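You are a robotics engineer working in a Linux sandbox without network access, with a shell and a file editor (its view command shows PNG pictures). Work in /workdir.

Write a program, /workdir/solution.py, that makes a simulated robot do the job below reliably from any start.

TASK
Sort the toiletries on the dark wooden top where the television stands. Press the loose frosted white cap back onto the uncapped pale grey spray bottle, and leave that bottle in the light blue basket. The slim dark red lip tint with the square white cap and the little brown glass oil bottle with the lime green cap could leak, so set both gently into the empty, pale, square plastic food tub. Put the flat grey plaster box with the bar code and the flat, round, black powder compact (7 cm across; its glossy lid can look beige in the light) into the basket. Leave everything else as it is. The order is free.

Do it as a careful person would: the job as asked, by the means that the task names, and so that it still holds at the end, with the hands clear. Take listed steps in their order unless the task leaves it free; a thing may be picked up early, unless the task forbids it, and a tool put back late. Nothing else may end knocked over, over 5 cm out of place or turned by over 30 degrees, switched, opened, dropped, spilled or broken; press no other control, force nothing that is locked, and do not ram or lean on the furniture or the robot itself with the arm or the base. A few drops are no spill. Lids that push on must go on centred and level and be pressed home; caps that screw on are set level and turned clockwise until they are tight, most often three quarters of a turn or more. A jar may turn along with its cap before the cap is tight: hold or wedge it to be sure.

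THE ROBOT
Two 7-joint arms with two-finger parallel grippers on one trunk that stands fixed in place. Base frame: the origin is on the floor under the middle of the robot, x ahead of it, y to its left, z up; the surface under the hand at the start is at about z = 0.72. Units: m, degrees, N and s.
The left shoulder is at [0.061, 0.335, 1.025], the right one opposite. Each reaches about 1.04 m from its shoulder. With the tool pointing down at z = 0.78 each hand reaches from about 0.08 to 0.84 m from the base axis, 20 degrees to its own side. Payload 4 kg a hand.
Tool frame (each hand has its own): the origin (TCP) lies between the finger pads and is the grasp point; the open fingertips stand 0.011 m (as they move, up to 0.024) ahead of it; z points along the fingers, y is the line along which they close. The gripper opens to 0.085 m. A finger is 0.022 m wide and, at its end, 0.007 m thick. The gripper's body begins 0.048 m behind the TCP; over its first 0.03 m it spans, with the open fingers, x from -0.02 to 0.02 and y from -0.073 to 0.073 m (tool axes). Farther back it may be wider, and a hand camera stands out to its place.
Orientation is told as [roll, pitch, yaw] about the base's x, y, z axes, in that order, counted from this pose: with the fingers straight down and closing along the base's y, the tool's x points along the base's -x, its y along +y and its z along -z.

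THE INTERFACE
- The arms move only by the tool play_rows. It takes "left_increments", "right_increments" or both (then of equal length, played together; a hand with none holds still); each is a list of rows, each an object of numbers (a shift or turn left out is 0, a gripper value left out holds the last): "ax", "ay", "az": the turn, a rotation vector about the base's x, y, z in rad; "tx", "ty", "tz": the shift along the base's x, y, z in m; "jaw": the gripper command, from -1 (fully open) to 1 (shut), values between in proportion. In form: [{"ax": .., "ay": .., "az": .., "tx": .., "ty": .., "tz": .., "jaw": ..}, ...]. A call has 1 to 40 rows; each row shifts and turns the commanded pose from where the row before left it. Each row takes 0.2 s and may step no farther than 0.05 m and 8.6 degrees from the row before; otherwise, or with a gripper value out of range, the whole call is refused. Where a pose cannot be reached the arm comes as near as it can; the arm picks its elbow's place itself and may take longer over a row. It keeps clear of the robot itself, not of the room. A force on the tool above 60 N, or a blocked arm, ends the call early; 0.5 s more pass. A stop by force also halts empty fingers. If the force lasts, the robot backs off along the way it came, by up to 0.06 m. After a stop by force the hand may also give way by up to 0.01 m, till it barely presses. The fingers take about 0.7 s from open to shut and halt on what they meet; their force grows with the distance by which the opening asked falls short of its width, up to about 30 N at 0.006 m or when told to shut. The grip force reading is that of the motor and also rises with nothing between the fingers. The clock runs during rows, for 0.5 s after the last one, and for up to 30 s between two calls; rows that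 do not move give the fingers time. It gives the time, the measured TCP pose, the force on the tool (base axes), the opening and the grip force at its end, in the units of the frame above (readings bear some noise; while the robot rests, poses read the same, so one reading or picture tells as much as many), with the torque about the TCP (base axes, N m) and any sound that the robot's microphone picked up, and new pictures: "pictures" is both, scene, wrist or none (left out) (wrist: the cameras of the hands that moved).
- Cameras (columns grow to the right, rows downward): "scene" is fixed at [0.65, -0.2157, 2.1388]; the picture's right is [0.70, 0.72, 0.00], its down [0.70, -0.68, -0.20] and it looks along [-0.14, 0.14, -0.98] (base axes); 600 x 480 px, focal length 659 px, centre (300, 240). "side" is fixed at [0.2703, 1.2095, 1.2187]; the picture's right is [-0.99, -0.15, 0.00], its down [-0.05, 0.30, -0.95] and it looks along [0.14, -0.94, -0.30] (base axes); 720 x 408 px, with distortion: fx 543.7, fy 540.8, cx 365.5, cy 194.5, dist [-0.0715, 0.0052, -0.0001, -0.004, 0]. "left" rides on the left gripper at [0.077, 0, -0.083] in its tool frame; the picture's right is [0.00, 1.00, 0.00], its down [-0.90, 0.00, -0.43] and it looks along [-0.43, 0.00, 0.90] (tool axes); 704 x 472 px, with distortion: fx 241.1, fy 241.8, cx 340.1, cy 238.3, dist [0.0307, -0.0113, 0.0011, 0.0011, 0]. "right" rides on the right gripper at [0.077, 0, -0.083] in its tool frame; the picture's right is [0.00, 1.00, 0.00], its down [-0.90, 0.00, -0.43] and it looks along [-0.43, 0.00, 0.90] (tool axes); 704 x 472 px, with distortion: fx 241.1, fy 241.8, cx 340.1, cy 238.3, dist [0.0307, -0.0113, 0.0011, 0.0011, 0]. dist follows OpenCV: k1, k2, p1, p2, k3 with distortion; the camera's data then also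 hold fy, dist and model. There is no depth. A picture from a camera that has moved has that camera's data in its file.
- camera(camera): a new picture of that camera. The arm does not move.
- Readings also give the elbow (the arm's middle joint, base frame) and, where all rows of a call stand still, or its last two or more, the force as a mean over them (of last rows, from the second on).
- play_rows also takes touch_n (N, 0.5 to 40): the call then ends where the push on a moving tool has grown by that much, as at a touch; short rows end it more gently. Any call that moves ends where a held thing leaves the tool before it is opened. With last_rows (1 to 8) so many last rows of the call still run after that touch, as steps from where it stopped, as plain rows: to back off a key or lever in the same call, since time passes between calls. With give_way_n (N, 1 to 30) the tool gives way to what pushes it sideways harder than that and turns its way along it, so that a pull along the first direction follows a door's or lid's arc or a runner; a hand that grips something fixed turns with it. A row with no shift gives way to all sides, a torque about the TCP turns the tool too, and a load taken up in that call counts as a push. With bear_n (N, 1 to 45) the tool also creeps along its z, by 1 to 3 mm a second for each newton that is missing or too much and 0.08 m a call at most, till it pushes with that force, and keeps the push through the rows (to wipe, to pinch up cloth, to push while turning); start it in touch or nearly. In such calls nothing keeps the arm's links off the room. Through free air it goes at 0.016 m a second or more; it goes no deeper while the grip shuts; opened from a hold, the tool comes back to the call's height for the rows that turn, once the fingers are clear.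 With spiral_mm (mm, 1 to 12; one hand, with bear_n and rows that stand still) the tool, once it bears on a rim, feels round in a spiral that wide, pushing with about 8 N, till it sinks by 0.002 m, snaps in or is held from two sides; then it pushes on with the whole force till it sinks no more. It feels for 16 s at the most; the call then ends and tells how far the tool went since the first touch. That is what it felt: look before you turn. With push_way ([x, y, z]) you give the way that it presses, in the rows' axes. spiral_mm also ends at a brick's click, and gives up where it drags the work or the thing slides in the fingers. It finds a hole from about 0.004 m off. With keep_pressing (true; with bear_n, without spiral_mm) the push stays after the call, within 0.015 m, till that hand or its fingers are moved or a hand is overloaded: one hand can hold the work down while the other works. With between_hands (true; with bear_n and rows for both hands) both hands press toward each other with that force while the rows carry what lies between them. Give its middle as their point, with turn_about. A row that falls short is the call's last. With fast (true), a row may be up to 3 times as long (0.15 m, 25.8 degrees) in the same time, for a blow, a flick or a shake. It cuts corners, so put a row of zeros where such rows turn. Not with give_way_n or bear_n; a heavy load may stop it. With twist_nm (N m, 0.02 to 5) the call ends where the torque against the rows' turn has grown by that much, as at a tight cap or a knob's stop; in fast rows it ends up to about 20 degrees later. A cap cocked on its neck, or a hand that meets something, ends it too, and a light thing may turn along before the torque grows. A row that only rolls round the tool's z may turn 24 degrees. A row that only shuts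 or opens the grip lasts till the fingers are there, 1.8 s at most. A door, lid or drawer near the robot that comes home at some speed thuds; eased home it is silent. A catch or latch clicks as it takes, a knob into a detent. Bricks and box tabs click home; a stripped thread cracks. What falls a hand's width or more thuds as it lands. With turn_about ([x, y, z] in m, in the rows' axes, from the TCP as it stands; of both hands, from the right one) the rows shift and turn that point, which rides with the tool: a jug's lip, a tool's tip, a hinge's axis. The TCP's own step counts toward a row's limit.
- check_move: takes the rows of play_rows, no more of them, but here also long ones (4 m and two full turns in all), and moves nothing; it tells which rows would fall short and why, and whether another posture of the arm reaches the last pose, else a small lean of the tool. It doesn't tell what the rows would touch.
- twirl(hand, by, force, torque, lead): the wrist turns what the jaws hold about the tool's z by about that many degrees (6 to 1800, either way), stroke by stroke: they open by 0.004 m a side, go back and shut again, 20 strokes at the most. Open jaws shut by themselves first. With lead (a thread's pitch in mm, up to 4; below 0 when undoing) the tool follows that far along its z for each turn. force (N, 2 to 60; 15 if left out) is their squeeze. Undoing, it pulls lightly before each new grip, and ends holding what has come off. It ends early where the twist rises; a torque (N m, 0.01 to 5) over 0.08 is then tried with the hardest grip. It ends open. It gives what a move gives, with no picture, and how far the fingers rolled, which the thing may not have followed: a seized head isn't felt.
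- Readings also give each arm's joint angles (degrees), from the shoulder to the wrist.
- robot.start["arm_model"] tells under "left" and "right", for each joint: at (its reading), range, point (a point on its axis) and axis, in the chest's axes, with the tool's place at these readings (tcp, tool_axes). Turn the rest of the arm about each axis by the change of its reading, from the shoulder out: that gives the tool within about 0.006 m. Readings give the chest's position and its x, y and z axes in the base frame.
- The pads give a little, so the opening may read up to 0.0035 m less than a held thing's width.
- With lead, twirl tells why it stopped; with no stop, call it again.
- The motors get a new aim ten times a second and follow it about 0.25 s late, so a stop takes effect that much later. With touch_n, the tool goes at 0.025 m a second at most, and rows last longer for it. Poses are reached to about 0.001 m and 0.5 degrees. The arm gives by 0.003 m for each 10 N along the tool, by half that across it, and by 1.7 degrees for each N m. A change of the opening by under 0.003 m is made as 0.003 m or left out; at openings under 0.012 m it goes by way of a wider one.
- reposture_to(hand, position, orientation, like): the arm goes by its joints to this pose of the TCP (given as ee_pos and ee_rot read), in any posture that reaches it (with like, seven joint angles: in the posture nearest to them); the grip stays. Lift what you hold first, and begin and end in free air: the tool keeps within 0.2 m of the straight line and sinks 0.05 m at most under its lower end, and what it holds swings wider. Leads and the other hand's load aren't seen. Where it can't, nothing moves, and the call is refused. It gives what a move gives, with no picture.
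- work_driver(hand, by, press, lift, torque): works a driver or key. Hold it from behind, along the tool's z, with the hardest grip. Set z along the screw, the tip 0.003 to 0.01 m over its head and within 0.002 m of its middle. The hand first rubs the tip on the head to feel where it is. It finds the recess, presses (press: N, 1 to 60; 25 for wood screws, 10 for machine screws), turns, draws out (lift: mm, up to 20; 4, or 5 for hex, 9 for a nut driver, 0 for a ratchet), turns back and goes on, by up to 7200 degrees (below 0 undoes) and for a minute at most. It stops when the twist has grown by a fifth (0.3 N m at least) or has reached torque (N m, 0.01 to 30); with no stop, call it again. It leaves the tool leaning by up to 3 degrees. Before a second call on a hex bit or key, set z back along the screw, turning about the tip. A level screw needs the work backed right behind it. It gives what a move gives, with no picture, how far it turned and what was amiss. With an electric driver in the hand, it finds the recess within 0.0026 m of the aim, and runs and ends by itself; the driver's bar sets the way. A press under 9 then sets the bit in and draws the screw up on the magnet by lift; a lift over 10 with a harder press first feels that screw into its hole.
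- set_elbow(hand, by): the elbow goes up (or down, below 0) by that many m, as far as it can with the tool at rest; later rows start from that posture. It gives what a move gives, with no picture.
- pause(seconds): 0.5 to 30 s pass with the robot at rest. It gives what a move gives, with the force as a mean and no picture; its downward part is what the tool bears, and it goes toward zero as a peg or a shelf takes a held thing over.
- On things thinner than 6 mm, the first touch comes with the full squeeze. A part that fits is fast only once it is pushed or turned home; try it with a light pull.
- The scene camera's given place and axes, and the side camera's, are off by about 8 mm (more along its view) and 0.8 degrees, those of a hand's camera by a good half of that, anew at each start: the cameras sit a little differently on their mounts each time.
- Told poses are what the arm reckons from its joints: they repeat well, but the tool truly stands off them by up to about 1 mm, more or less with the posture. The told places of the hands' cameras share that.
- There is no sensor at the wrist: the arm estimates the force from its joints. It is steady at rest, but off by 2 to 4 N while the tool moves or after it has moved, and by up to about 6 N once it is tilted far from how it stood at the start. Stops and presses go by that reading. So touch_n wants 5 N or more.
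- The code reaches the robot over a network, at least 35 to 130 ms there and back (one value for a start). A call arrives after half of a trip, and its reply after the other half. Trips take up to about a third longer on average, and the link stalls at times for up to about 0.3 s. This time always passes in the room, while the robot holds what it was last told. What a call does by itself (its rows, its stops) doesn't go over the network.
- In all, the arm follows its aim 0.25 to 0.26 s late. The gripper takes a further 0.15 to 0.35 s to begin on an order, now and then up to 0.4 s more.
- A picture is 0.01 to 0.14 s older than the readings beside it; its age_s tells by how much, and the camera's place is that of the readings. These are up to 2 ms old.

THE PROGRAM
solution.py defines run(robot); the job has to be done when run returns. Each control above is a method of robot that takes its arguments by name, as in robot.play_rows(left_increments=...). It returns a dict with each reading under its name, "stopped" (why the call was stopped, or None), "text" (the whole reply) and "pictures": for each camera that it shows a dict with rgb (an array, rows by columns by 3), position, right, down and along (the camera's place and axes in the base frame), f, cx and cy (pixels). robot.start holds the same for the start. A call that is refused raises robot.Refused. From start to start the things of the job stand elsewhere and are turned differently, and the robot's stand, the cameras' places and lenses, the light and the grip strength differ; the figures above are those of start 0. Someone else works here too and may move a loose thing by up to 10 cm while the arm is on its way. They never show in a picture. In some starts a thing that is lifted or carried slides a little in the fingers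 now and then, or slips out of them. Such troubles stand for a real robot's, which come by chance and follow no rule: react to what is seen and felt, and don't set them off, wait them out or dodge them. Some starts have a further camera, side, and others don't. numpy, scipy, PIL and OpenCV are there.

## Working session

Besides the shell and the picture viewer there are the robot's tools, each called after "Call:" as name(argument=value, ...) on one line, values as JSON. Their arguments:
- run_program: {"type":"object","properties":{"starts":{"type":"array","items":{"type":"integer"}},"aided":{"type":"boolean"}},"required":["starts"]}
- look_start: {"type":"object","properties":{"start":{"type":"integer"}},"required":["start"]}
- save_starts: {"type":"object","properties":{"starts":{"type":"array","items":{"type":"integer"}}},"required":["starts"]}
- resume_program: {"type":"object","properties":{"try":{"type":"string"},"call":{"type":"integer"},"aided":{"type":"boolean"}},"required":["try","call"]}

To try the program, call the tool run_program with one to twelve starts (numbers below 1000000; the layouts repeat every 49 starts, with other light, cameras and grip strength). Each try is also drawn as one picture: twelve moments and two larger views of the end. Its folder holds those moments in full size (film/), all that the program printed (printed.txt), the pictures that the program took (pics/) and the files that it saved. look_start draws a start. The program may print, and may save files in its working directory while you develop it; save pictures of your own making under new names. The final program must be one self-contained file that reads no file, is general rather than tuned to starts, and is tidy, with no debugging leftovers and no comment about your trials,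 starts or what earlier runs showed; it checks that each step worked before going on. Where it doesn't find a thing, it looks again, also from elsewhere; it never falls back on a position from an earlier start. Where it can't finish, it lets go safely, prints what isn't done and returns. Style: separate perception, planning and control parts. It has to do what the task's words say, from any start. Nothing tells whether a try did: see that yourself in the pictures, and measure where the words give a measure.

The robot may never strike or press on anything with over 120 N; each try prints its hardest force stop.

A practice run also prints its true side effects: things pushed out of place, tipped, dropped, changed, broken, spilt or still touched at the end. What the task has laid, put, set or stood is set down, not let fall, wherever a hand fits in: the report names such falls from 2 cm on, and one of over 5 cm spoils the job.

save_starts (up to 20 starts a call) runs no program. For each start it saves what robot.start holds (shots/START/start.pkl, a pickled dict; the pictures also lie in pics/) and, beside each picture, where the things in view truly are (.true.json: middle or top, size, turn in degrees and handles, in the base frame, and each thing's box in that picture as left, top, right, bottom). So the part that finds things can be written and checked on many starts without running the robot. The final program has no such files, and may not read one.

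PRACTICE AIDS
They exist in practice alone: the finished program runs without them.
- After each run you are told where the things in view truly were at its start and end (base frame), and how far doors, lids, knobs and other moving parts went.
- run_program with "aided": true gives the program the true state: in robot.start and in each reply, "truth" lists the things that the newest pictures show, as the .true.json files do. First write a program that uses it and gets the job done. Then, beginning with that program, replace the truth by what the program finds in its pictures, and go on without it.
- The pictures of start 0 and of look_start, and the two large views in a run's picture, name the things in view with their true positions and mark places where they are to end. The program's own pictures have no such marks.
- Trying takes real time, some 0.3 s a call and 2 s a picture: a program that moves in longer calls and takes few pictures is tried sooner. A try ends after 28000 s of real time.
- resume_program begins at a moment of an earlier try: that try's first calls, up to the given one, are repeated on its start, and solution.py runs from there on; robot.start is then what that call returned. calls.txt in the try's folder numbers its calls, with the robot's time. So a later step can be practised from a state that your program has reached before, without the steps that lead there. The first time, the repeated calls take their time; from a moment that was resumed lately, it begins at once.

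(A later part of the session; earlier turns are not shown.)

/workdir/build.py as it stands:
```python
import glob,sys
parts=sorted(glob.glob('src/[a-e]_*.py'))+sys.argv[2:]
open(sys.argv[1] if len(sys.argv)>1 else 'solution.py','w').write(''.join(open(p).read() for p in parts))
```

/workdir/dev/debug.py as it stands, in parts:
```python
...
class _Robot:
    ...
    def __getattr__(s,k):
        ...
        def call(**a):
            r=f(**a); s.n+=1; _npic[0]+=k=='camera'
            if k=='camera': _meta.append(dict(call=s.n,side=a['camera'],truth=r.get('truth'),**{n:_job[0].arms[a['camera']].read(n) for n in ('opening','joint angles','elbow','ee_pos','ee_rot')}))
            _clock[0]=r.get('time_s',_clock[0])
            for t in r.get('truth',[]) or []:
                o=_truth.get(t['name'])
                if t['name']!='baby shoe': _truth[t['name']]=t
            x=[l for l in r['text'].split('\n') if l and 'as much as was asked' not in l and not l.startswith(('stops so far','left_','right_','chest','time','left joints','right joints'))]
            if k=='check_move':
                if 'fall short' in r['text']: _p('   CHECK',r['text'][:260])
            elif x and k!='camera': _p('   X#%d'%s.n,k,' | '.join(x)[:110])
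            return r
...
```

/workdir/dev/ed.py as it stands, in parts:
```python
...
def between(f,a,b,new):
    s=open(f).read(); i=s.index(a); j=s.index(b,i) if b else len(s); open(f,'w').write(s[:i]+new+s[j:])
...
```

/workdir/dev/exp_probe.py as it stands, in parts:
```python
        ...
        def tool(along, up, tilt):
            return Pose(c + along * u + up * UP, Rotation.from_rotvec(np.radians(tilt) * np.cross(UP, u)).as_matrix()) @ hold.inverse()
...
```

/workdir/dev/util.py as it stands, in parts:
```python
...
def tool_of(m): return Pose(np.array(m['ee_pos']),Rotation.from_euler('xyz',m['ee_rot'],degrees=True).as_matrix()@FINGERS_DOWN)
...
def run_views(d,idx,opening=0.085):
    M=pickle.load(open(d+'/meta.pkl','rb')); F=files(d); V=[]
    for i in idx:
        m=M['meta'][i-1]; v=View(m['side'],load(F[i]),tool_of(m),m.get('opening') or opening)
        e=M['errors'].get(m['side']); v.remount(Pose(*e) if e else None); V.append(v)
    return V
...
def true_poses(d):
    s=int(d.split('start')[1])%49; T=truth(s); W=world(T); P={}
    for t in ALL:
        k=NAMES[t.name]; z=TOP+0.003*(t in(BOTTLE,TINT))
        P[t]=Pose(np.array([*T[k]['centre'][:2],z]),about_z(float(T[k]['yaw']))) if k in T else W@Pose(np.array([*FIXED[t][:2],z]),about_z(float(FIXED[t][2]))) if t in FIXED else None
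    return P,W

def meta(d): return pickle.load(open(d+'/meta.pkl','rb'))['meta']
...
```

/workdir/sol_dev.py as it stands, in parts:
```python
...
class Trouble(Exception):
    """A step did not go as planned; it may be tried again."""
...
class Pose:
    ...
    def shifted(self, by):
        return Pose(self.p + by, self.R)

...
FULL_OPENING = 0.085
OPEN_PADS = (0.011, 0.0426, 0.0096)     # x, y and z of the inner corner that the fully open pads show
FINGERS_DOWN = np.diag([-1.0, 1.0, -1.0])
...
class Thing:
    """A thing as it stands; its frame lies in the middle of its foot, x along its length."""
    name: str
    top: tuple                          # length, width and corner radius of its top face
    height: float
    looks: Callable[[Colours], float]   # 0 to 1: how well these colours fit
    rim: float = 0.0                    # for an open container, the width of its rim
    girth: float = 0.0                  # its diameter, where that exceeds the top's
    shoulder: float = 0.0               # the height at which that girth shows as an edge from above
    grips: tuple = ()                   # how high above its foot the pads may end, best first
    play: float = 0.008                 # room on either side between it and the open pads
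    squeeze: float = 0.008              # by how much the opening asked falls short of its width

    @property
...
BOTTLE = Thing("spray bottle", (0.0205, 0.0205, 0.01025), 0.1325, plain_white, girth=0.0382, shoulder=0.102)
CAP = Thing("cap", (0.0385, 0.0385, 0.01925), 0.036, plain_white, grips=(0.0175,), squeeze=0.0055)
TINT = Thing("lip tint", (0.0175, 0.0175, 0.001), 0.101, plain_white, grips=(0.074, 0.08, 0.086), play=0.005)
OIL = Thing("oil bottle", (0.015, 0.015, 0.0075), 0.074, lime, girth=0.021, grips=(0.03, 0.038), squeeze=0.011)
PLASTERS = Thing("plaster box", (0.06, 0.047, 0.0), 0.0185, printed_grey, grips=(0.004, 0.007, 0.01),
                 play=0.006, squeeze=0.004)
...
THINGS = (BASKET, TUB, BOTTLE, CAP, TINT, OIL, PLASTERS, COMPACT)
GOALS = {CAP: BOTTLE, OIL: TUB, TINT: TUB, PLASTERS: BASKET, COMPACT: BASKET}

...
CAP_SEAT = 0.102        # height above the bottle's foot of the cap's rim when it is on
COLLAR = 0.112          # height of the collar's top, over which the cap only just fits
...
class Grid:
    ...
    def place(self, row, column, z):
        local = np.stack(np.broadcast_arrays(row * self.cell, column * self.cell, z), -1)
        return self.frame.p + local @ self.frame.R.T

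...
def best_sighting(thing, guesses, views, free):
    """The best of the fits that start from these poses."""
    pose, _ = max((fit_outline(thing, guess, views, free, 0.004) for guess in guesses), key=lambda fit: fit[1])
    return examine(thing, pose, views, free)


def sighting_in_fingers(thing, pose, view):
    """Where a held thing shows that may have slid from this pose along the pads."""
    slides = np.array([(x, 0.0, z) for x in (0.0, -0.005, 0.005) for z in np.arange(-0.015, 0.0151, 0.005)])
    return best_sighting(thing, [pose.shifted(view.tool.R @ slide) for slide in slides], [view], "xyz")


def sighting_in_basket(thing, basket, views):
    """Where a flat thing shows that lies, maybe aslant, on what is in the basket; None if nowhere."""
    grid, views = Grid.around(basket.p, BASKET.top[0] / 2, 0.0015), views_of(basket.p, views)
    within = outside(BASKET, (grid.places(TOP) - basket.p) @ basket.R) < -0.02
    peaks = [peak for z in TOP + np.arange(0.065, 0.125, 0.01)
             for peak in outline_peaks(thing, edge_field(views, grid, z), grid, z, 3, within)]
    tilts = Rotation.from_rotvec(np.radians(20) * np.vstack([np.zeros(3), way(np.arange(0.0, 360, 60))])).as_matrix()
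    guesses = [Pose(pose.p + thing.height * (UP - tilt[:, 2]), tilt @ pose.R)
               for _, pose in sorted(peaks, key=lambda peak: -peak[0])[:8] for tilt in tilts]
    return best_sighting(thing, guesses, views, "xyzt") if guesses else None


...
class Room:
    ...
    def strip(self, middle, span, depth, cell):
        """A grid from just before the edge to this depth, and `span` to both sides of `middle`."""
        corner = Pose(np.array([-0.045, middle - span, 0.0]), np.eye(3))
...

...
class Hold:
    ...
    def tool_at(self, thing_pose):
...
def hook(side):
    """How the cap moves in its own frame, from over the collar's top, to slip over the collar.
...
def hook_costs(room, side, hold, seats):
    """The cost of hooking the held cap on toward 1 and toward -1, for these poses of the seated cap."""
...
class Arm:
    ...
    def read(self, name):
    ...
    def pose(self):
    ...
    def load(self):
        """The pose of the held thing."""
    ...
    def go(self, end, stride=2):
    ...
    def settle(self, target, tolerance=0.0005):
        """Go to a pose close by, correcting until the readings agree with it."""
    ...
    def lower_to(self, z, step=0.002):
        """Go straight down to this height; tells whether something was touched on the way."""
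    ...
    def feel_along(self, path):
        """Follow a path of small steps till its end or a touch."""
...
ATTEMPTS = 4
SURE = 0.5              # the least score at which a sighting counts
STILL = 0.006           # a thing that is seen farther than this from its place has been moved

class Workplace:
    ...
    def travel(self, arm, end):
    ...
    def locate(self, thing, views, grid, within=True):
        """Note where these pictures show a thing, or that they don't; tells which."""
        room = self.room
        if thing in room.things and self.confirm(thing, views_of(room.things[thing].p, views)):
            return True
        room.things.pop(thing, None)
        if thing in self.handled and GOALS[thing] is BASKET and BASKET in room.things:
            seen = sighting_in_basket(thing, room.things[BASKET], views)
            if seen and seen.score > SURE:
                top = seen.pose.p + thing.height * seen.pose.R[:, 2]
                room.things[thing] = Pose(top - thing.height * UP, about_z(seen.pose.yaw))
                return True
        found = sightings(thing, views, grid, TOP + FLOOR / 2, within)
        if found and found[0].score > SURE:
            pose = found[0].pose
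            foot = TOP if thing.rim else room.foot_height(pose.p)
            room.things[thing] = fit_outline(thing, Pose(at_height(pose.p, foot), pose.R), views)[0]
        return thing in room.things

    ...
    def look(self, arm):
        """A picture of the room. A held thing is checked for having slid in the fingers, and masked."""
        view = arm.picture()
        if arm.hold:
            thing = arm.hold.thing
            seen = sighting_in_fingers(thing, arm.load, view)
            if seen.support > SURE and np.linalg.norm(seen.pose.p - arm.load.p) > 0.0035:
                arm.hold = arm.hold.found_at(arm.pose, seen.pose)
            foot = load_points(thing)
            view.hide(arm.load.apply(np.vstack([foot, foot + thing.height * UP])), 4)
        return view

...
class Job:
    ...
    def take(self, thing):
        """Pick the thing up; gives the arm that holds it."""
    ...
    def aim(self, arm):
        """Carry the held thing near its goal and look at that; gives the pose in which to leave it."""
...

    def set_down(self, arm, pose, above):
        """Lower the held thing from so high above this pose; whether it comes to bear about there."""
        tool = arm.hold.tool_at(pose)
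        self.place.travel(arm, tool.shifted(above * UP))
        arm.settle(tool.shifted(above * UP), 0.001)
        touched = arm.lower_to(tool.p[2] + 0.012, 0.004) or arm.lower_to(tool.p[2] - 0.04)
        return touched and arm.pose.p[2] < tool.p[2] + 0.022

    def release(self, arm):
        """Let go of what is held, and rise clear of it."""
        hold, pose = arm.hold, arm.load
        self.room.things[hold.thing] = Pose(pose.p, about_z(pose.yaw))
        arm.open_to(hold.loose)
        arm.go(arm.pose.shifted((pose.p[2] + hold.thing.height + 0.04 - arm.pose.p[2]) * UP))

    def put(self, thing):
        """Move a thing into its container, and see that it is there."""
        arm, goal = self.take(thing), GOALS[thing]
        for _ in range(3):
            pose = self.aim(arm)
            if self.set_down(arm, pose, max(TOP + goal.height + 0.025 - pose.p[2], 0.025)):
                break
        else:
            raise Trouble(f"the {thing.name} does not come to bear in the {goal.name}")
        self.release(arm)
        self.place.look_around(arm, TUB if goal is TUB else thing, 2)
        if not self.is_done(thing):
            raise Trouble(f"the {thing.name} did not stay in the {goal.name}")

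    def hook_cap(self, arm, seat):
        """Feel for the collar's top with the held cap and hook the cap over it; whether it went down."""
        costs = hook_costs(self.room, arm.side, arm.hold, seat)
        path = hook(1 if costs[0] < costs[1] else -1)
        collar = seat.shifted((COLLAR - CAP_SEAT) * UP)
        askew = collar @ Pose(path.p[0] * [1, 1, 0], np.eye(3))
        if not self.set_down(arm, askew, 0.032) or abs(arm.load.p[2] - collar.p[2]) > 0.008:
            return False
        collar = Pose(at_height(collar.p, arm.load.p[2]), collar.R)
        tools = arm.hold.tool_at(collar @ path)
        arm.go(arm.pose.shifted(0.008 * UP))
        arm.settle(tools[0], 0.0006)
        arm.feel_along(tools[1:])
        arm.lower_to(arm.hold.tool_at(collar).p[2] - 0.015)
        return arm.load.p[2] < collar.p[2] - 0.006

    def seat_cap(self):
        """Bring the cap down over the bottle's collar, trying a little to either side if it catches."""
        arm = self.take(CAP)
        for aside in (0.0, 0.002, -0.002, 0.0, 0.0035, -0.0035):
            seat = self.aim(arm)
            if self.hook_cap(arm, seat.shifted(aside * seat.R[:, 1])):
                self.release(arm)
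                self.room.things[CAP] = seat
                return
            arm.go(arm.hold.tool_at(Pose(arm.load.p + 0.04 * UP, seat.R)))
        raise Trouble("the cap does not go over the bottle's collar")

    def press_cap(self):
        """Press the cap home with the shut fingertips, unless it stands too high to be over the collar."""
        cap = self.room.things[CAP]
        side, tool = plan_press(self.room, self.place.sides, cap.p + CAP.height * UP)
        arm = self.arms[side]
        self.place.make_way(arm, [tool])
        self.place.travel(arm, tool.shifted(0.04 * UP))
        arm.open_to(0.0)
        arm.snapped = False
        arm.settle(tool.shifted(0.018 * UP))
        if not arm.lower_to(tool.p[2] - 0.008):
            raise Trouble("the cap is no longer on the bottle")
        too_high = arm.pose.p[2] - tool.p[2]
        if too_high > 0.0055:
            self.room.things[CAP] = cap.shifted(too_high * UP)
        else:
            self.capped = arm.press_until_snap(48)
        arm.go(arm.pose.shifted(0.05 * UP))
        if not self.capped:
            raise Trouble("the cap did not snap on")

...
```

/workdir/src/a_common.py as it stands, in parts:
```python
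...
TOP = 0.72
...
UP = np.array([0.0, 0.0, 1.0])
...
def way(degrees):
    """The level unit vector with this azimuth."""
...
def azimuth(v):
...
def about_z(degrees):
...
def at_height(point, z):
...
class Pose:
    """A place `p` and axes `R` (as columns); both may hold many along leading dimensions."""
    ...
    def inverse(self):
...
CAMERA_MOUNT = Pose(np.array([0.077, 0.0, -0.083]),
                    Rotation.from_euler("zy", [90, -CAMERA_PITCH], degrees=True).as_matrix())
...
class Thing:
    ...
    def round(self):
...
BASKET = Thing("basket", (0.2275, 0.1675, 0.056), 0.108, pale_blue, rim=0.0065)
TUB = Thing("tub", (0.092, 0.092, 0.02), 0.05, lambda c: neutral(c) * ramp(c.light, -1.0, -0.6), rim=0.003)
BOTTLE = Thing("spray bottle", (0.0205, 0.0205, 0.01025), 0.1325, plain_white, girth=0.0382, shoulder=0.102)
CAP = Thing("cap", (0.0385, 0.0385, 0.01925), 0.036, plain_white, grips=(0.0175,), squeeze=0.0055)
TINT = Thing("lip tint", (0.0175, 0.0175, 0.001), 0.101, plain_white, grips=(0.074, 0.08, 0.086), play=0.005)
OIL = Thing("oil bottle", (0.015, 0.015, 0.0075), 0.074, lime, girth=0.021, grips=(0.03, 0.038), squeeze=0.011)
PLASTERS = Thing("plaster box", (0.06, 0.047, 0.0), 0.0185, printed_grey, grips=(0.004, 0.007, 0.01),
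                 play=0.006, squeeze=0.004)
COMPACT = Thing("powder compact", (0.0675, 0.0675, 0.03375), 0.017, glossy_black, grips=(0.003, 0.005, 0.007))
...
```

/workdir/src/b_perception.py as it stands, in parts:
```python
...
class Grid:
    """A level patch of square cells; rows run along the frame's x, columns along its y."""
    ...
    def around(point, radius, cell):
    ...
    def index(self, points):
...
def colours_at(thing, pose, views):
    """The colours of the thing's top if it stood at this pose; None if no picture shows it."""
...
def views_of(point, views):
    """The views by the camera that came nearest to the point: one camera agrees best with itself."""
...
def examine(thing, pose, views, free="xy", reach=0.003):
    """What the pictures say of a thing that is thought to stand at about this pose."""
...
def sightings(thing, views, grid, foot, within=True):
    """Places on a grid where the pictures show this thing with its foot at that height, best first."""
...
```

View /workdir/pics/m.png

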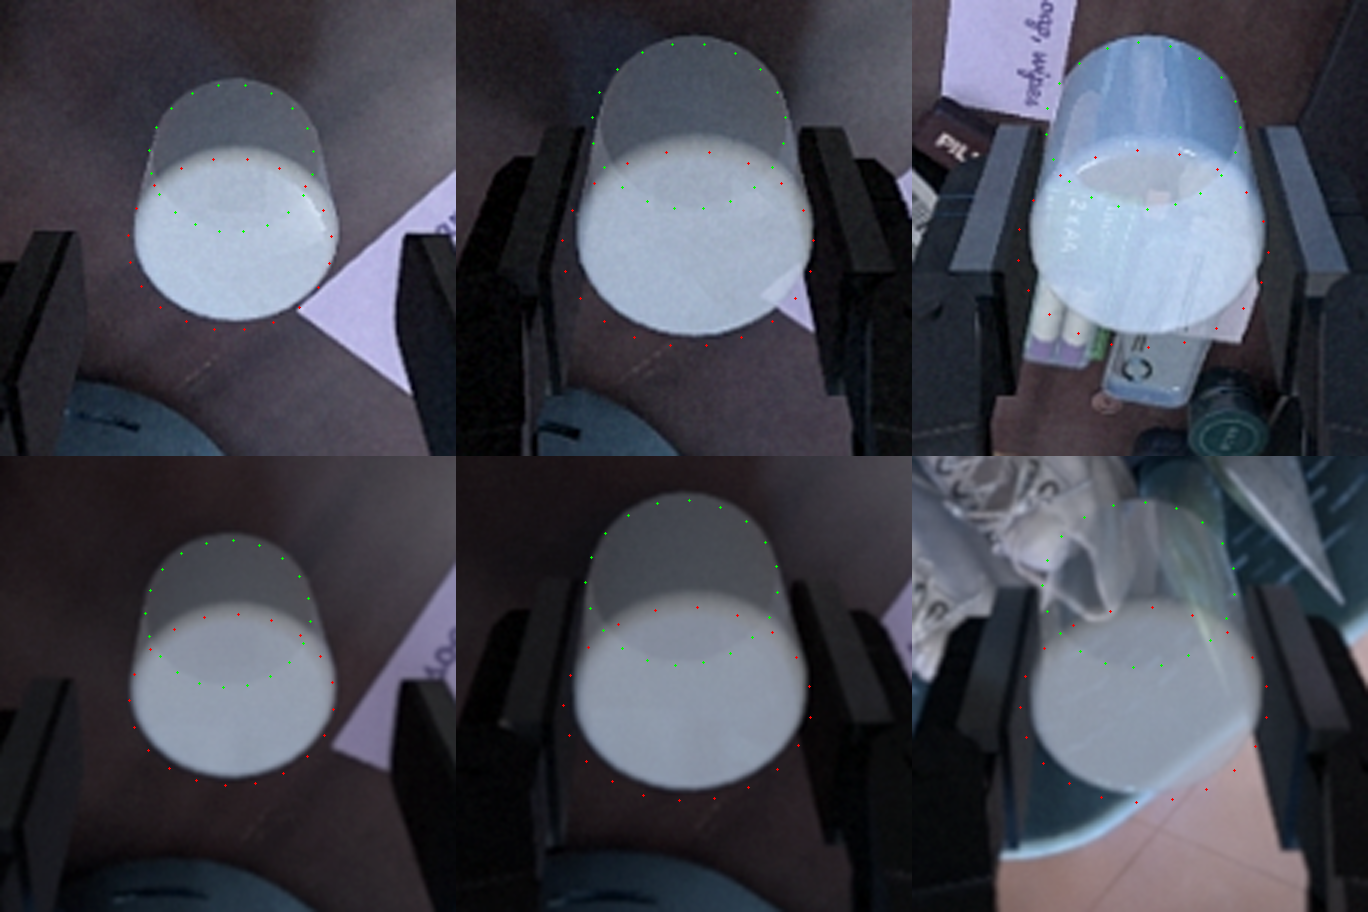

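```bash
cd /workdir && cat > dev/bias.py <<'E'
from dev.util import *
from collections import defaultdict
N={BASKET:('plastic basket',.054),TUB:('food box',.025),BOTTLE:('face mist bottle button',.125),CAP:('face mist bottle cap',.018),TINT:('lip tint cap',.08),OIL:('hair oil bottle',.035),PLASTERS:('plaster box',.009),COMPACT:('powder compact',.0055)}
E=defaultdict(list)
for d in sorted(glob.glob(sys.argv[1])):
    M=meta(d); n=0
    while n<len(M) and abs((tool_of(M[n])@CAMERA_MOUNT).p[2]-1.03)<0.004 and M[n]['opening']>0.084: n+=1
    for i in range(n+1,len(M)+1):
        m=M[i-1]; tool=tool_of(m); T={t['name']:t for t in m['truth'] or []}; v=None
        for thing,(name,h) in N.items():
            t=T.get(name)
            if not t or (t.get('tilt') or 0)>1: continue
            c=np.array(t['centre']); foot=c[2]-h
            if foot>0.725 or np.linalg.norm((c-tool.p)[:2])>0.09 or tool.p[2]-c[2]>0.2: continue
            if thing is BOTTLE and T.get('face mist bottle cap',{'centre':[0,0,0]})['centre'][2]<0.85 and T.get('face mist bottle cap',{'centre':[0,0,0]})['centre'][2]>0.8: continue
            v=v or run_views(d,[i])[0]
            p=Pose(at_height(c,0.723 if foot>0.7215 else 0.72),about_z(t.get('yaw') or 0))
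            s=examine(thing,p,[v],reach=0.004)
            if s.support>0.7:
                e=(s.pose.p-p.p)@about_z(tool.yaw); r=v.pose.p-(p.p+thing.height*UP)
                E[thing.name].append((e[0],e[1],r@way(tool.yaw)/r[2],r[2]))
for k,e in E.items():
    e=np.array(e); near=e[:,3]<0.12
    print('%-15s n%3d along %.2f±%.2f side %.2f±%.2f | near n%d %.2f tan %.2f | far %.2f tan %.2f'%(k,len(e),1e3*e[:,0].mean(),1e3*e[:,0].std(),1e3*e[:,1].mean(),1e3*e[:,1].std(),near.sum(),1e3*e[near,0].mean() if near.any() else 0,e[near,2].mean() if near.any() else 0,1e3*e[~near,0].mean(),e[~near,2].mean()))
E
python -m dev.bias 'runs/020*'; grep -A4 "confirm#5[0-9] powder\|confirm#4[0-9] powder compact False" runs/020_start11/log.txt | tail -12 | cut -c1-150; grep heap runs/020*/log.txt | cut -c6-140; grep -B3 -A1 '!!' runs/020_start32/log.txt | cut -c1-330
```

```text
cap             n 24 along 2.03±0.53 side -0.26±0.52 | near n16 2.25 tan 0.79 | far 1.60 tan 0.47
basket          n 31 along 0.76±0.62 side -0.27±0.41 | near n1 2.04 tan -0.05 | far 0.72 tan 0.27
spray bottle    n 12 along 1.05±0.45 side -0.22±0.35 | near n0 0.00 tan 0.00 | far 1.05 tan 0.04
oil bottle      n 36 along 0.70±0.90 side -0.22±0.46 | near n12 0.74 tan 0.58 | far 0.68 tan 0.07
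tub             n 13 along 1.08±0.75 side -0.32±0.51 | near n0 0.00 tan 0.00 | far 1.08 tan -0.01
lip tint        n 26 along 0.81±0.91 side 0.09±0.43 | near n12 1.03 tan 0.25 | far 0.63 tan 0.13
plaster box     n 25 along 1.80±1.04 side 0.14±0.62 | near n18 2.07 tan 1.33 | far 1.10 tan 0.45
powder compact  n 34 along 0.36±0.68 side -0.27±0.54 | near n18 0.32 tan 0.66 | far 0.40 tan 0.28
238.9 confirm#50 powder compact True 0.79 1.00 err [0.8, 0.7, -0.5] tilt 0
240.9   grip l [0.4299, 0.649, 0.7402] h80 l-10 q[-19, 50, -21] F[-0.4, -0.6, 0.7] o0.0677/26
240.9 confirm#51 powder compact True 0.74 1.00 err [0.9, -0.1, -0.5] tilt 0
245.5   in hand#52 err [1.3, 1.2, -0.1] tilt 0 seen 0.75 [2.2, -1.4, -1.8]
245.5 confirm#52 basket True 0.91 1.00 err [-0.4, 0.7, -0.0] tilt 0
248.8   lower 0.8482 False l [0.4953, 0.4955, 0.848] h150 l-10 q[-32, 43, -96] F[0.1, 0.3, 0.3] o0.0677/26
252.5   lower 0.7962 True l [0.4953, 0.4963, 0.8246] h150 l-10 q[-34, 39, -94] F[-0.2, -0.9, 1.2] o0.0677/26
258.4 confirm#54 powder compact False 0.41 0.84 err [-9.3, 4.2, -0.1] tilt 31
258.4   heap powder compact ('0.60 0.76', 'err [3.4, 0.9, -19.0] tilt 31', 13)
258.4 locate powder compact False ['0.28', '0.25']
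258.4 !! Trouble the powder compact is not where it should be
312.4 confirm#73 basket True 0.85 1.00 err [-0.1, -0.2, -0.0] tilt 0
020_start11/log.txt:216.4   heap plaster box ('0.64 1.00', 'err [-6.6, 3.1, 0.0] tilt 35', 15)
020_start11/log.txt:258.4   heap powder compact ('0.60 0.76', 'err [3.4, 0.9, -19.0] tilt 31', 13)
020_start11/log.txt:312.4   heap powder compact ('0.60 0.93', 'err [0.2, -0.0, -3.8] tilt 31', 28)
020_start21/log.txt:273.1   heap powder compact ('0.84 1.00', 'err [0.8, 0.1, -1.6] tilt 18', 16)
020_start22/log.txt:294.9   heap plaster box ('0.69 1.00', 'err [-0.4, 2.2, -6.5] tilt 21', 3)
020_start22/log.txt:330.7   heap powder compact ('0.82 1.00', 'err [0.4, -0.9, 3.0] tilt 21', 23)
020_start32/log.txt:313.4   heap powder compact ('0.76 1.00', 'err [-0.6, 0.6, 3.0] tilt 16', 16)
020_start36/log.txt:285.8   heap plaster box ('0.88 1.00', 'err [0.1, -1.2, -0.2] tilt 26', 26)
020_start36/log.txt:353.8   heap powder compact ('0.32 1.00', 'err [-195.3, -152.6, 101.3] tilt 0', 25)
020_start36/log.txt:394.2   heap powder compact ('0.92 1.00', 'err [1.0, -1.2, -0.5] tilt 20', 18)
020_start46/log.txt:274.8   heap powder compact ('0.80 1.00', 'err [1.6, 0.8, 0.5] tilt 25', 24)
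149.3 locate oil bottle err [-1.4, 1.1, 1.8] tilt 0 None
149.3 PUT oil bottle ([0.954, 0.238, 0.758], -105.0, 0) released [0.953 0.239 0.723] in basket [469.0, 10.5]
151.3    CHECK left hand would fall short: row 13 (row 13: the arm would meet the other arm; short by 0.026 m and 7.0 degrees; another posture of the arm reaches the last pose)
151.3 !! OutOfReach the left arm cannot follow the path
194.5 confirm#44 basket True 0.79 1.00 err [1.1, -0.5, -0.0] tilt 0
```

```bash
cd /workdir && for t in basket tub spray cap lip oil plaster powder; do echo -n "$t: "; grep -h "locate $t" runs/020*/log.txt | grep -o "\['.*\]" | tr -d "'[] " | tr '\n' ' '; echo; done; python -m dev.pic runs/020_start11 46 47 53 54
```

```text
basket: 0.92,0.38,0.29 0.96,0.35,0.31 0.91,0.36,0.35 0.96,0.33,0.31 0.94,0.47,0.39 0.83,0.37,0.36 
tub: 0.99 1.00,0.21,0.13 0.98,0.37,0.20 1.00,0.32,0.30 0.99,0.40,0.35 0.98,0.39,0.34 
spray: 0.82,0.07 0.77,0.11,0.03 0.81,0.25,0.02 0.78,0.22,0.10 0.78,0.10,0.05 0.69,0.23,0.14 
cap: 0.98,0.06 0.99,0.14 1.00,0.13,0.04 1.00,0.11 1.00,0.15,0.11 0.96,0.05 
lip: 0.91,0.43 0.95 0.96,0.05 0.89,0.38,0.18 0.95,0.35,0.22 0.96,0.25 0.95,0.27 0.94,0.17 0.74 0.98,0.55 
oil: 0.99 1.00 0.98 1.00 1.00 1.00 
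plaster: 0.94,0.53 0.98,0.55 0.99,0.45,0.13 0.98,0.52 0.98,0.41 0.96,0.43,0.40 
powder: 0.80,0.34,0.26 0.79 0.28,0.25 0.73,0.29,0.27 0.78,0.36,0.29 0.76,0.31,0.27 0.73,0.28,0.26 0.77,0.33,0.28 0.89,0.31,0.30 
```

View /workdir/pics/m.png

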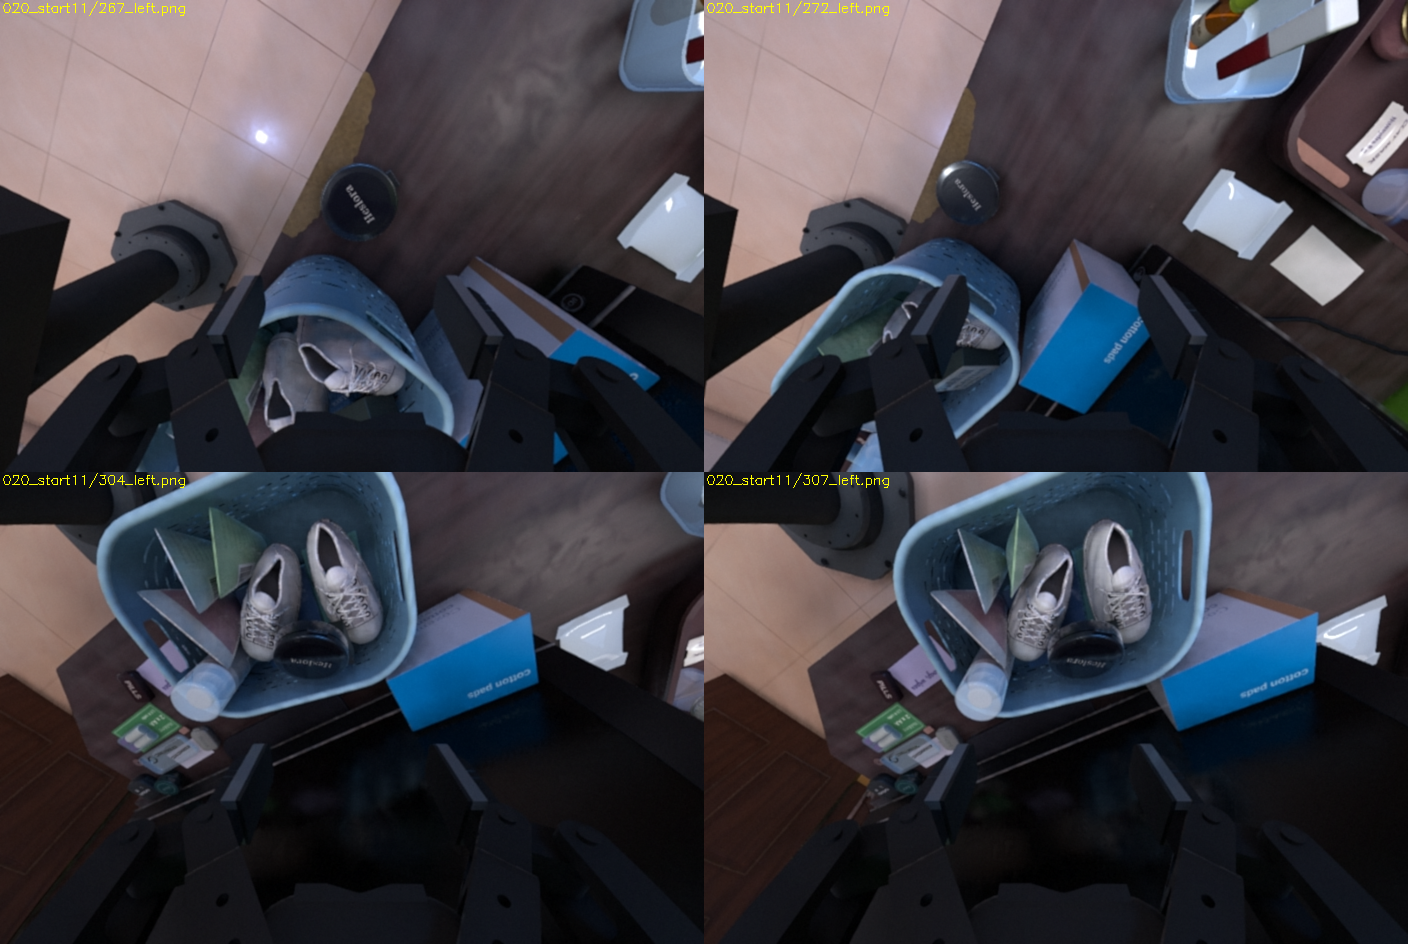

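```bash
cd /workdir && cat > dev/shoes.py <<'E'
from dev.util import *
for d in sorted(sum((glob.glob(a) for a in sys.argv[1:]),[])):
    if not os.path.exists(d+'/meta.pkl'): continue
    M=meta(d); seen=[]
    for m in M:
        seen.append([t for t in m['truth'] or [] if t['name']=='baby shoe'])
    def ax(t):
        c=np.array(t['corners']); e=max((c[1]-c[0],c[2]-c[1]),key=np.linalg.norm); return azimuth(e)
    first=next((s for s in seen if len(s)==2),None)
    if not first: continue
    out=[]
    for f in first:
        for s in seen[::-1]:
            c=[t for t in s if np.linalg.norm(np.subtract(t['centre'],f['centre']))<0.03]
            if c: t=c[0]; break
        out.append('%2.0fmm %+3.0f°'%(1e3*np.linalg.norm(np.subtract(t['centre'],f['centre'])),(ax(t)-ax(f)+90)%180-90))
    L=open(d+'/log.txt').read().split('\n'); res=[]
    for i,l in enumerate(L):
        if 'PUT p' in l:
            low=[x for x in L[:i] if 'lower' in x][-1].split(); k=low.index('lower')
            res.append('%s plan-touch %2.0f %s final %s'%(l.split()[2][:4],1e3*(float(low[k+1])+(0.04 if d>'runs/020' else 0.035)-float(low[k+6].strip(']'))),low[k+2][0],l.split('(')[1].split(']')[0].split()[-1]+' '+l.split('in basket')[1]))
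    print(d[5:],out,*res,sep=' | ')
E
python -m dev.shoes 'runs/016*' 'runs/017*' 'runs/020*'
```

```text
016_start1 | [' 6mm  +2°', ' 3mm  -2°'] | powd plan-touch 22 T final 0.798  [48.2, -31.6] | plas plan-touch 14 T final 0.805  [23.9, -44.6]
016_start14 | [' 0mm  +0°', ' 3mm  +1°'] | powd plan-touch 22 T final 0.787  [-3.4, -31.3] | plas plan-touch  5 T final 0.801  [15.9, -43.7]
016_start4 | [' 5mm  +2°', ' 2mm  -2°'] | powd plan-touch 23 T final 0.798  [52.2, -31.9] | plas plan-touch 13 T final 0.81  [19.8, -44.9]
016_start41 | [' 9mm  -8°', ' 2mm  +1°'] | powd plan-touch 24 T final 0.8  [56.5, -32.2] | plas plan-touch  3 T final 0.811  [40.4, -44.9]
017_start11 | [' 2mm  +1°', ' 2mm  -2°'] | powd plan-touch 22 T final 0.8  [32.5, -32.3] | plas plan-touch  5 T final 0.82  [25.3, -43.2]
017_start20 | [' 0mm  +0°', ' 0mm  +0°']
017_start21 | [' 0mm  +0°', ' 0mm  +0°']
017_start22 | [' 0mm  +0°', ' 1mm  +1°'] | powd plan-touch 19 T final 0.803  [36.8, -24.5] | plas plan-touch -4 T final 0.821  [37.5, -36.5]
017_start32 | [' 0mm  +0°', ' 0mm  +0°']
017_start36 | [' 0mm  +0°', ' 0mm  +0°']
017_start42 | [' 1mm  -0°', ' 3mm  -2°'] | powd plan-touch 22 T final 0.8  [33.0, -33.7]
017_start46 | [' 0mm  +0°', ' 0mm  +0°']
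020_start11 | ['23mm -32°', ' 5mm  +5°'] | plas plan-touch 22 T final 0.795  [23.1, -43.8]
020_start21 | [' 6mm  -0°', ' 5mm  -6°'] | plas plan-touch 14 T final 0.798  [40.8, -43.6] | powd plan-touch  4 T final 0.816  [36.6, -44.5]
020_start22 | [' 2mm  -1°', ' 1mm  +0°'] | plas plan-touch 19 T final 0.799  [28.7, -49.8] | powd plan-touch  6 T final 0.819  [28.4, -41.9]
020_start32 | ['16mm  +7°', ' 7mm  +5°'] | plas plan-touch 14 T final 0.798  [41.7, -41.7] | powd plan-touch  8 T final 0.818  [31.9, -38.9]
020_start36 | [' 2mm  +1°', ' 6mm  -1°'] | plas plan-touch 17 T final 0.799  [31.8, -54.0] | powd plan-touch  5 T final 0.817  [35.8, -45.3]
020_start46 | [' 8mm  -6°', ' 8mm  -8°'] | plas plan-touch 22 T final 0.799  [48.3, -46.7] | powd plan-touch 15 T final 0.812  [25.7, -40.5]
```

```bash
cd /workdir && cat > dev/tmp.py <<'E'
from dev.util import *
import dataclasses
def sv(d):
    M=meta(d); n=0
    while n<len(M) and abs((tool_of(M[n])@CAMERA_MOUNT).p[2]-1.03)<0.004 and M[n]['opening']>0.084: n+=1
    return run_views(d,range(1,n+1))
for d in sorted(glob.glob('runs/020*')):
    V=sv(d); P,W=true_poses(d); g=Grid.around(P[PLASTERS].p,0.16,0.0015)
    for s in sightings(PLASTERS,V,g,TOP+0.0015)[:2]:
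        c=colours_at(PLASTERS,s.pose,views_of(s.pose.p,V))
        print(d[5:],(W.inverse()@s.pose).p.round(3),'%.2f %.2f'%(s.support,s.likeness),np.round(dataclasses.astuple(c),2))
E
python -m dev.tmp
```

```text
020_start11 [ 0.422 -0.412  0.718] 0.95 1.00 [-0.02  0.06 -0.37  0.78  0.46  0.02]
020_start11 [ 0.431 -0.401  0.719] 0.54 1.00 [-0.02  0.06 -0.5   0.55  1.34  0.08]
020_start21 [ 0.423 -0.411  0.72 ] 0.97 1.00 [ 0.02  0.03 -0.28  0.8   0.44  0.03]
020_start21 [ 0.429 -0.404  0.72 ] 0.55 1.00 [ 0.01  0.03 -0.37  0.64  1.24  0.04]
020_start22 [ 0.422 -0.412  0.719] 0.99 1.00 [-0.04  0.06 -0.31  0.76  0.49  0.04]
020_start22 [ 0.428 -0.404  0.719] 0.53 1.00 [-0.05  0.06 -0.38  0.6   1.23  0.05]
020_start32 [ 0.424 -0.411  0.718] 0.97 1.00 [-0.02  0.06 -0.31  0.83  0.48  0.03]
020_start32 [ 0.432 -0.402  0.719] 0.50 1.00 [-0.03  0.06 -0.47  0.45  1.29  0.09]
020_start36 [ 0.423 -0.412  0.72 ] 0.98 1.00 [-0.03  0.05 -0.3   0.8   0.45  0.02]
020_start36 [ 0.431 -0.403  0.721] 0.46 1.00 [-0.04  0.06 -0.47  0.48  1.16  0.1 ]
020_start46 [ 0.423 -0.411  0.721] 0.97 1.00 [-0.03  0.05 -0.33  0.74  0.43  0.03]
020_start46 [ 0.432 -0.4    0.721] 0.54 1.00 [-0.03  0.05 -0.45  0.49  1.35  0.12]
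```

```bash
cd /workdir && cat > /tmp/e1.py <<'E'
from dev.ed import *
sub(A,'OPEN_PADS = (0.011, 0.0426, 0.0096)     #','OPEN_PADS = (0.0102, 0.0426, 0.0096)    #')
sub(A,'(0.0385, 0.0385, 0.01925), 0.036,','(0.0385, 0.0385, 0.01925), 0.0345,')
sub(A,'(0.06, 0.047, 0.0), 0.0185,','(0.06, 0.047, 0.0), 0.018,')
sub(A,'''    height: float
    looks''','''    height: float                       # of that face's outline
    looks''')
sub(A,'PLASTERS: BASKET, COMPACT: BASKET}','COMPACT: BASKET, PLASTERS: BASKET}')
between(B,'def sighting_in_fingers','def sighting_in_basket','''def sighting_in_fingers(thing, pose, view):
    """Where a held thing shows that may have slid from this pose: up or down, or else along the pads."""
    guesses = [pose.shifted(z * UP) for z in np.arange(-0.02, 0.0201, 0.004)]
    level = [pose.shifted(x * view.tool.R[:, 0]) for x in np.arange(-0.015, 0.0151, 0.005)]
    upright, anywhere = best_sighting(thing, guesses, [view], "z"), best_sighting(thing, guesses + level, [view], "xyz")
    return anywhere if anywhere.support > upright.support + 0.25 else upright


''')
sub(B,'''    tilts = Rotation.from_rotvec(np.radians(20) * np.vstack([np.zeros(3), way(np.arange(0.0, 360, 60))])).as_matrix()
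''','''    tilts = Rotation.from_rotvec(np.radians(24) * np.vstack([np.zeros(3), way(np.arange(0.0, 360, 45))])).as_matrix()
''')
sub(J,'''SURE = 0.5              # the least score at which a sighting counts
''','''SURE = 0.5              # the least score at which a sighting counts where the thing is expected
FOUND = 0.6             # the least score at which it counts anywhere else
''')
sub(J,'found[0].score > SURE','found[0].score > FOUND')
sub(J,'np.linalg.norm(seen.pose.p - arm.load.p) > 0.0035','np.linalg.norm(seen.pose.p - arm.load.p) > 0.002')
between(J,'    def set_down(','    def release(','''    def set_down(self, arm, pose, above, soft=False):
        """Lower the held thing from so high above this pose; whether it comes to bear about there.

        Soft, light things are pushed aside before they can be felt, so it sinks into those only a little.
        """
        tool = arm.hold.tool_at(pose)
        self.place.travel(arm, tool.shifted(above * UP))
        arm.settle(tool.shifted(above * UP), 0.0007)
        touched = arm.lower_to(tool.p[2] + 0.012, 0.004) or arm.lower_to(tool.p[2] - (0.013 if soft else 0.04))
        return (touched or soft) and arm.pose.p[2] < tool.p[2] + 0.025

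''')
sub(J,'max(TOP + goal.height + 0.025 - pose.p[2], 0.025)):','max(TOP + goal.height - pose.p[2], 0.0) + 0.025, soft=goal is BASKET):')
between(J,'    def hook_cap(','    def press_cap(','''    def hook_cap(self, arm, seat):
        """Lower the held cap onto the collar, and hook it over that if it catches; whether it went down."""
        collar = seat.shifted((COLLAR - CAP_SEAT) * UP)
        if not self.set_down(arm, collar, 0.032) or arm.load.p[2] > collar.p[2] + 0.008:
            return False
        if arm.load.p[2] > collar.p[2] - 0.006:
            collar = Pose(at_height(collar.p, max(arm.load.p[2], collar.p[2] - 0.002)), collar.R)
            costs = hook_costs(self.room, arm.side, arm.hold, seat)
            tools = arm.hold.tool_at(collar @ hook(1 if costs[0] < costs[1] else -1))
            arm.go(arm.hold.tool_at(collar.shifted(0.008 * UP)))
            arm.settle(tools[0], 0.0006)
            arm.feel_along(tools[1:])
            arm.lower_to(arm.hold.tool_at(collar).p[2] - 0.015)
        return arm.load.p[2] < collar.p[2] - 0.006

    def seat_cap(self):
        """Bring the cap down over the bottle's collar, trying a little to either side if it does not go."""
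        arm = self.take(CAP)
        for aside in (0.0, 0.0, 0.002, -0.002):
            seat = self.aim(arm)
            if self.hook_cap(arm, seat.shifted(aside * seat.R[:, 1])):
                self.release(arm)
                self.room.things[CAP] = seat
                return
            arm.go(arm.hold.tool_at(Pose(arm.load.p + 0.04 * UP, seat.R)))
        raise Trouble("the cap does not go over the bottle's collar")

''')
sub(J,'too_high > 0.0055','too_high > 0.007')
E
python /tmp/e1.py;  python build.py sol_dev.py; python build.py solution.py dev/debug.py; sed -i 's/(0.04 if d>.runs\/020. else 0.035)/(0.013 if d>"runs\/021" else 0.04 if d>"runs\/020" else 0.035)/' dev/shoes.py; cat > dev/summ.py <<'E'
import sys,glob,re
for d in sorted(glob.glob(sys.argv[1])):
    L=open(d+'/log.txt').read().split('\n')
    hand=[l.split('err')[1].replace(' ','').replace('tilt','t').replace('seen',' s') for l in L if 'in hand' in l and (abs(float(l.split('[')[1].split(']')[0].split(',')[2]))>3 or int(l.split('tilt')[1].split()[0])>3)]
    print(d[5:],'direct' if not any('hooked' in l for l in L) else 'hook',hand,[l[6:60] for l in L if ('False' in l and ('confirm' in l or 'locate' in l) and not ('err' in l and 'tilt 0' not in l))],[l.split("(")[1][:40] for l in L if 'heap' in l and '(' in l])
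E
```

```text
(no output)
```

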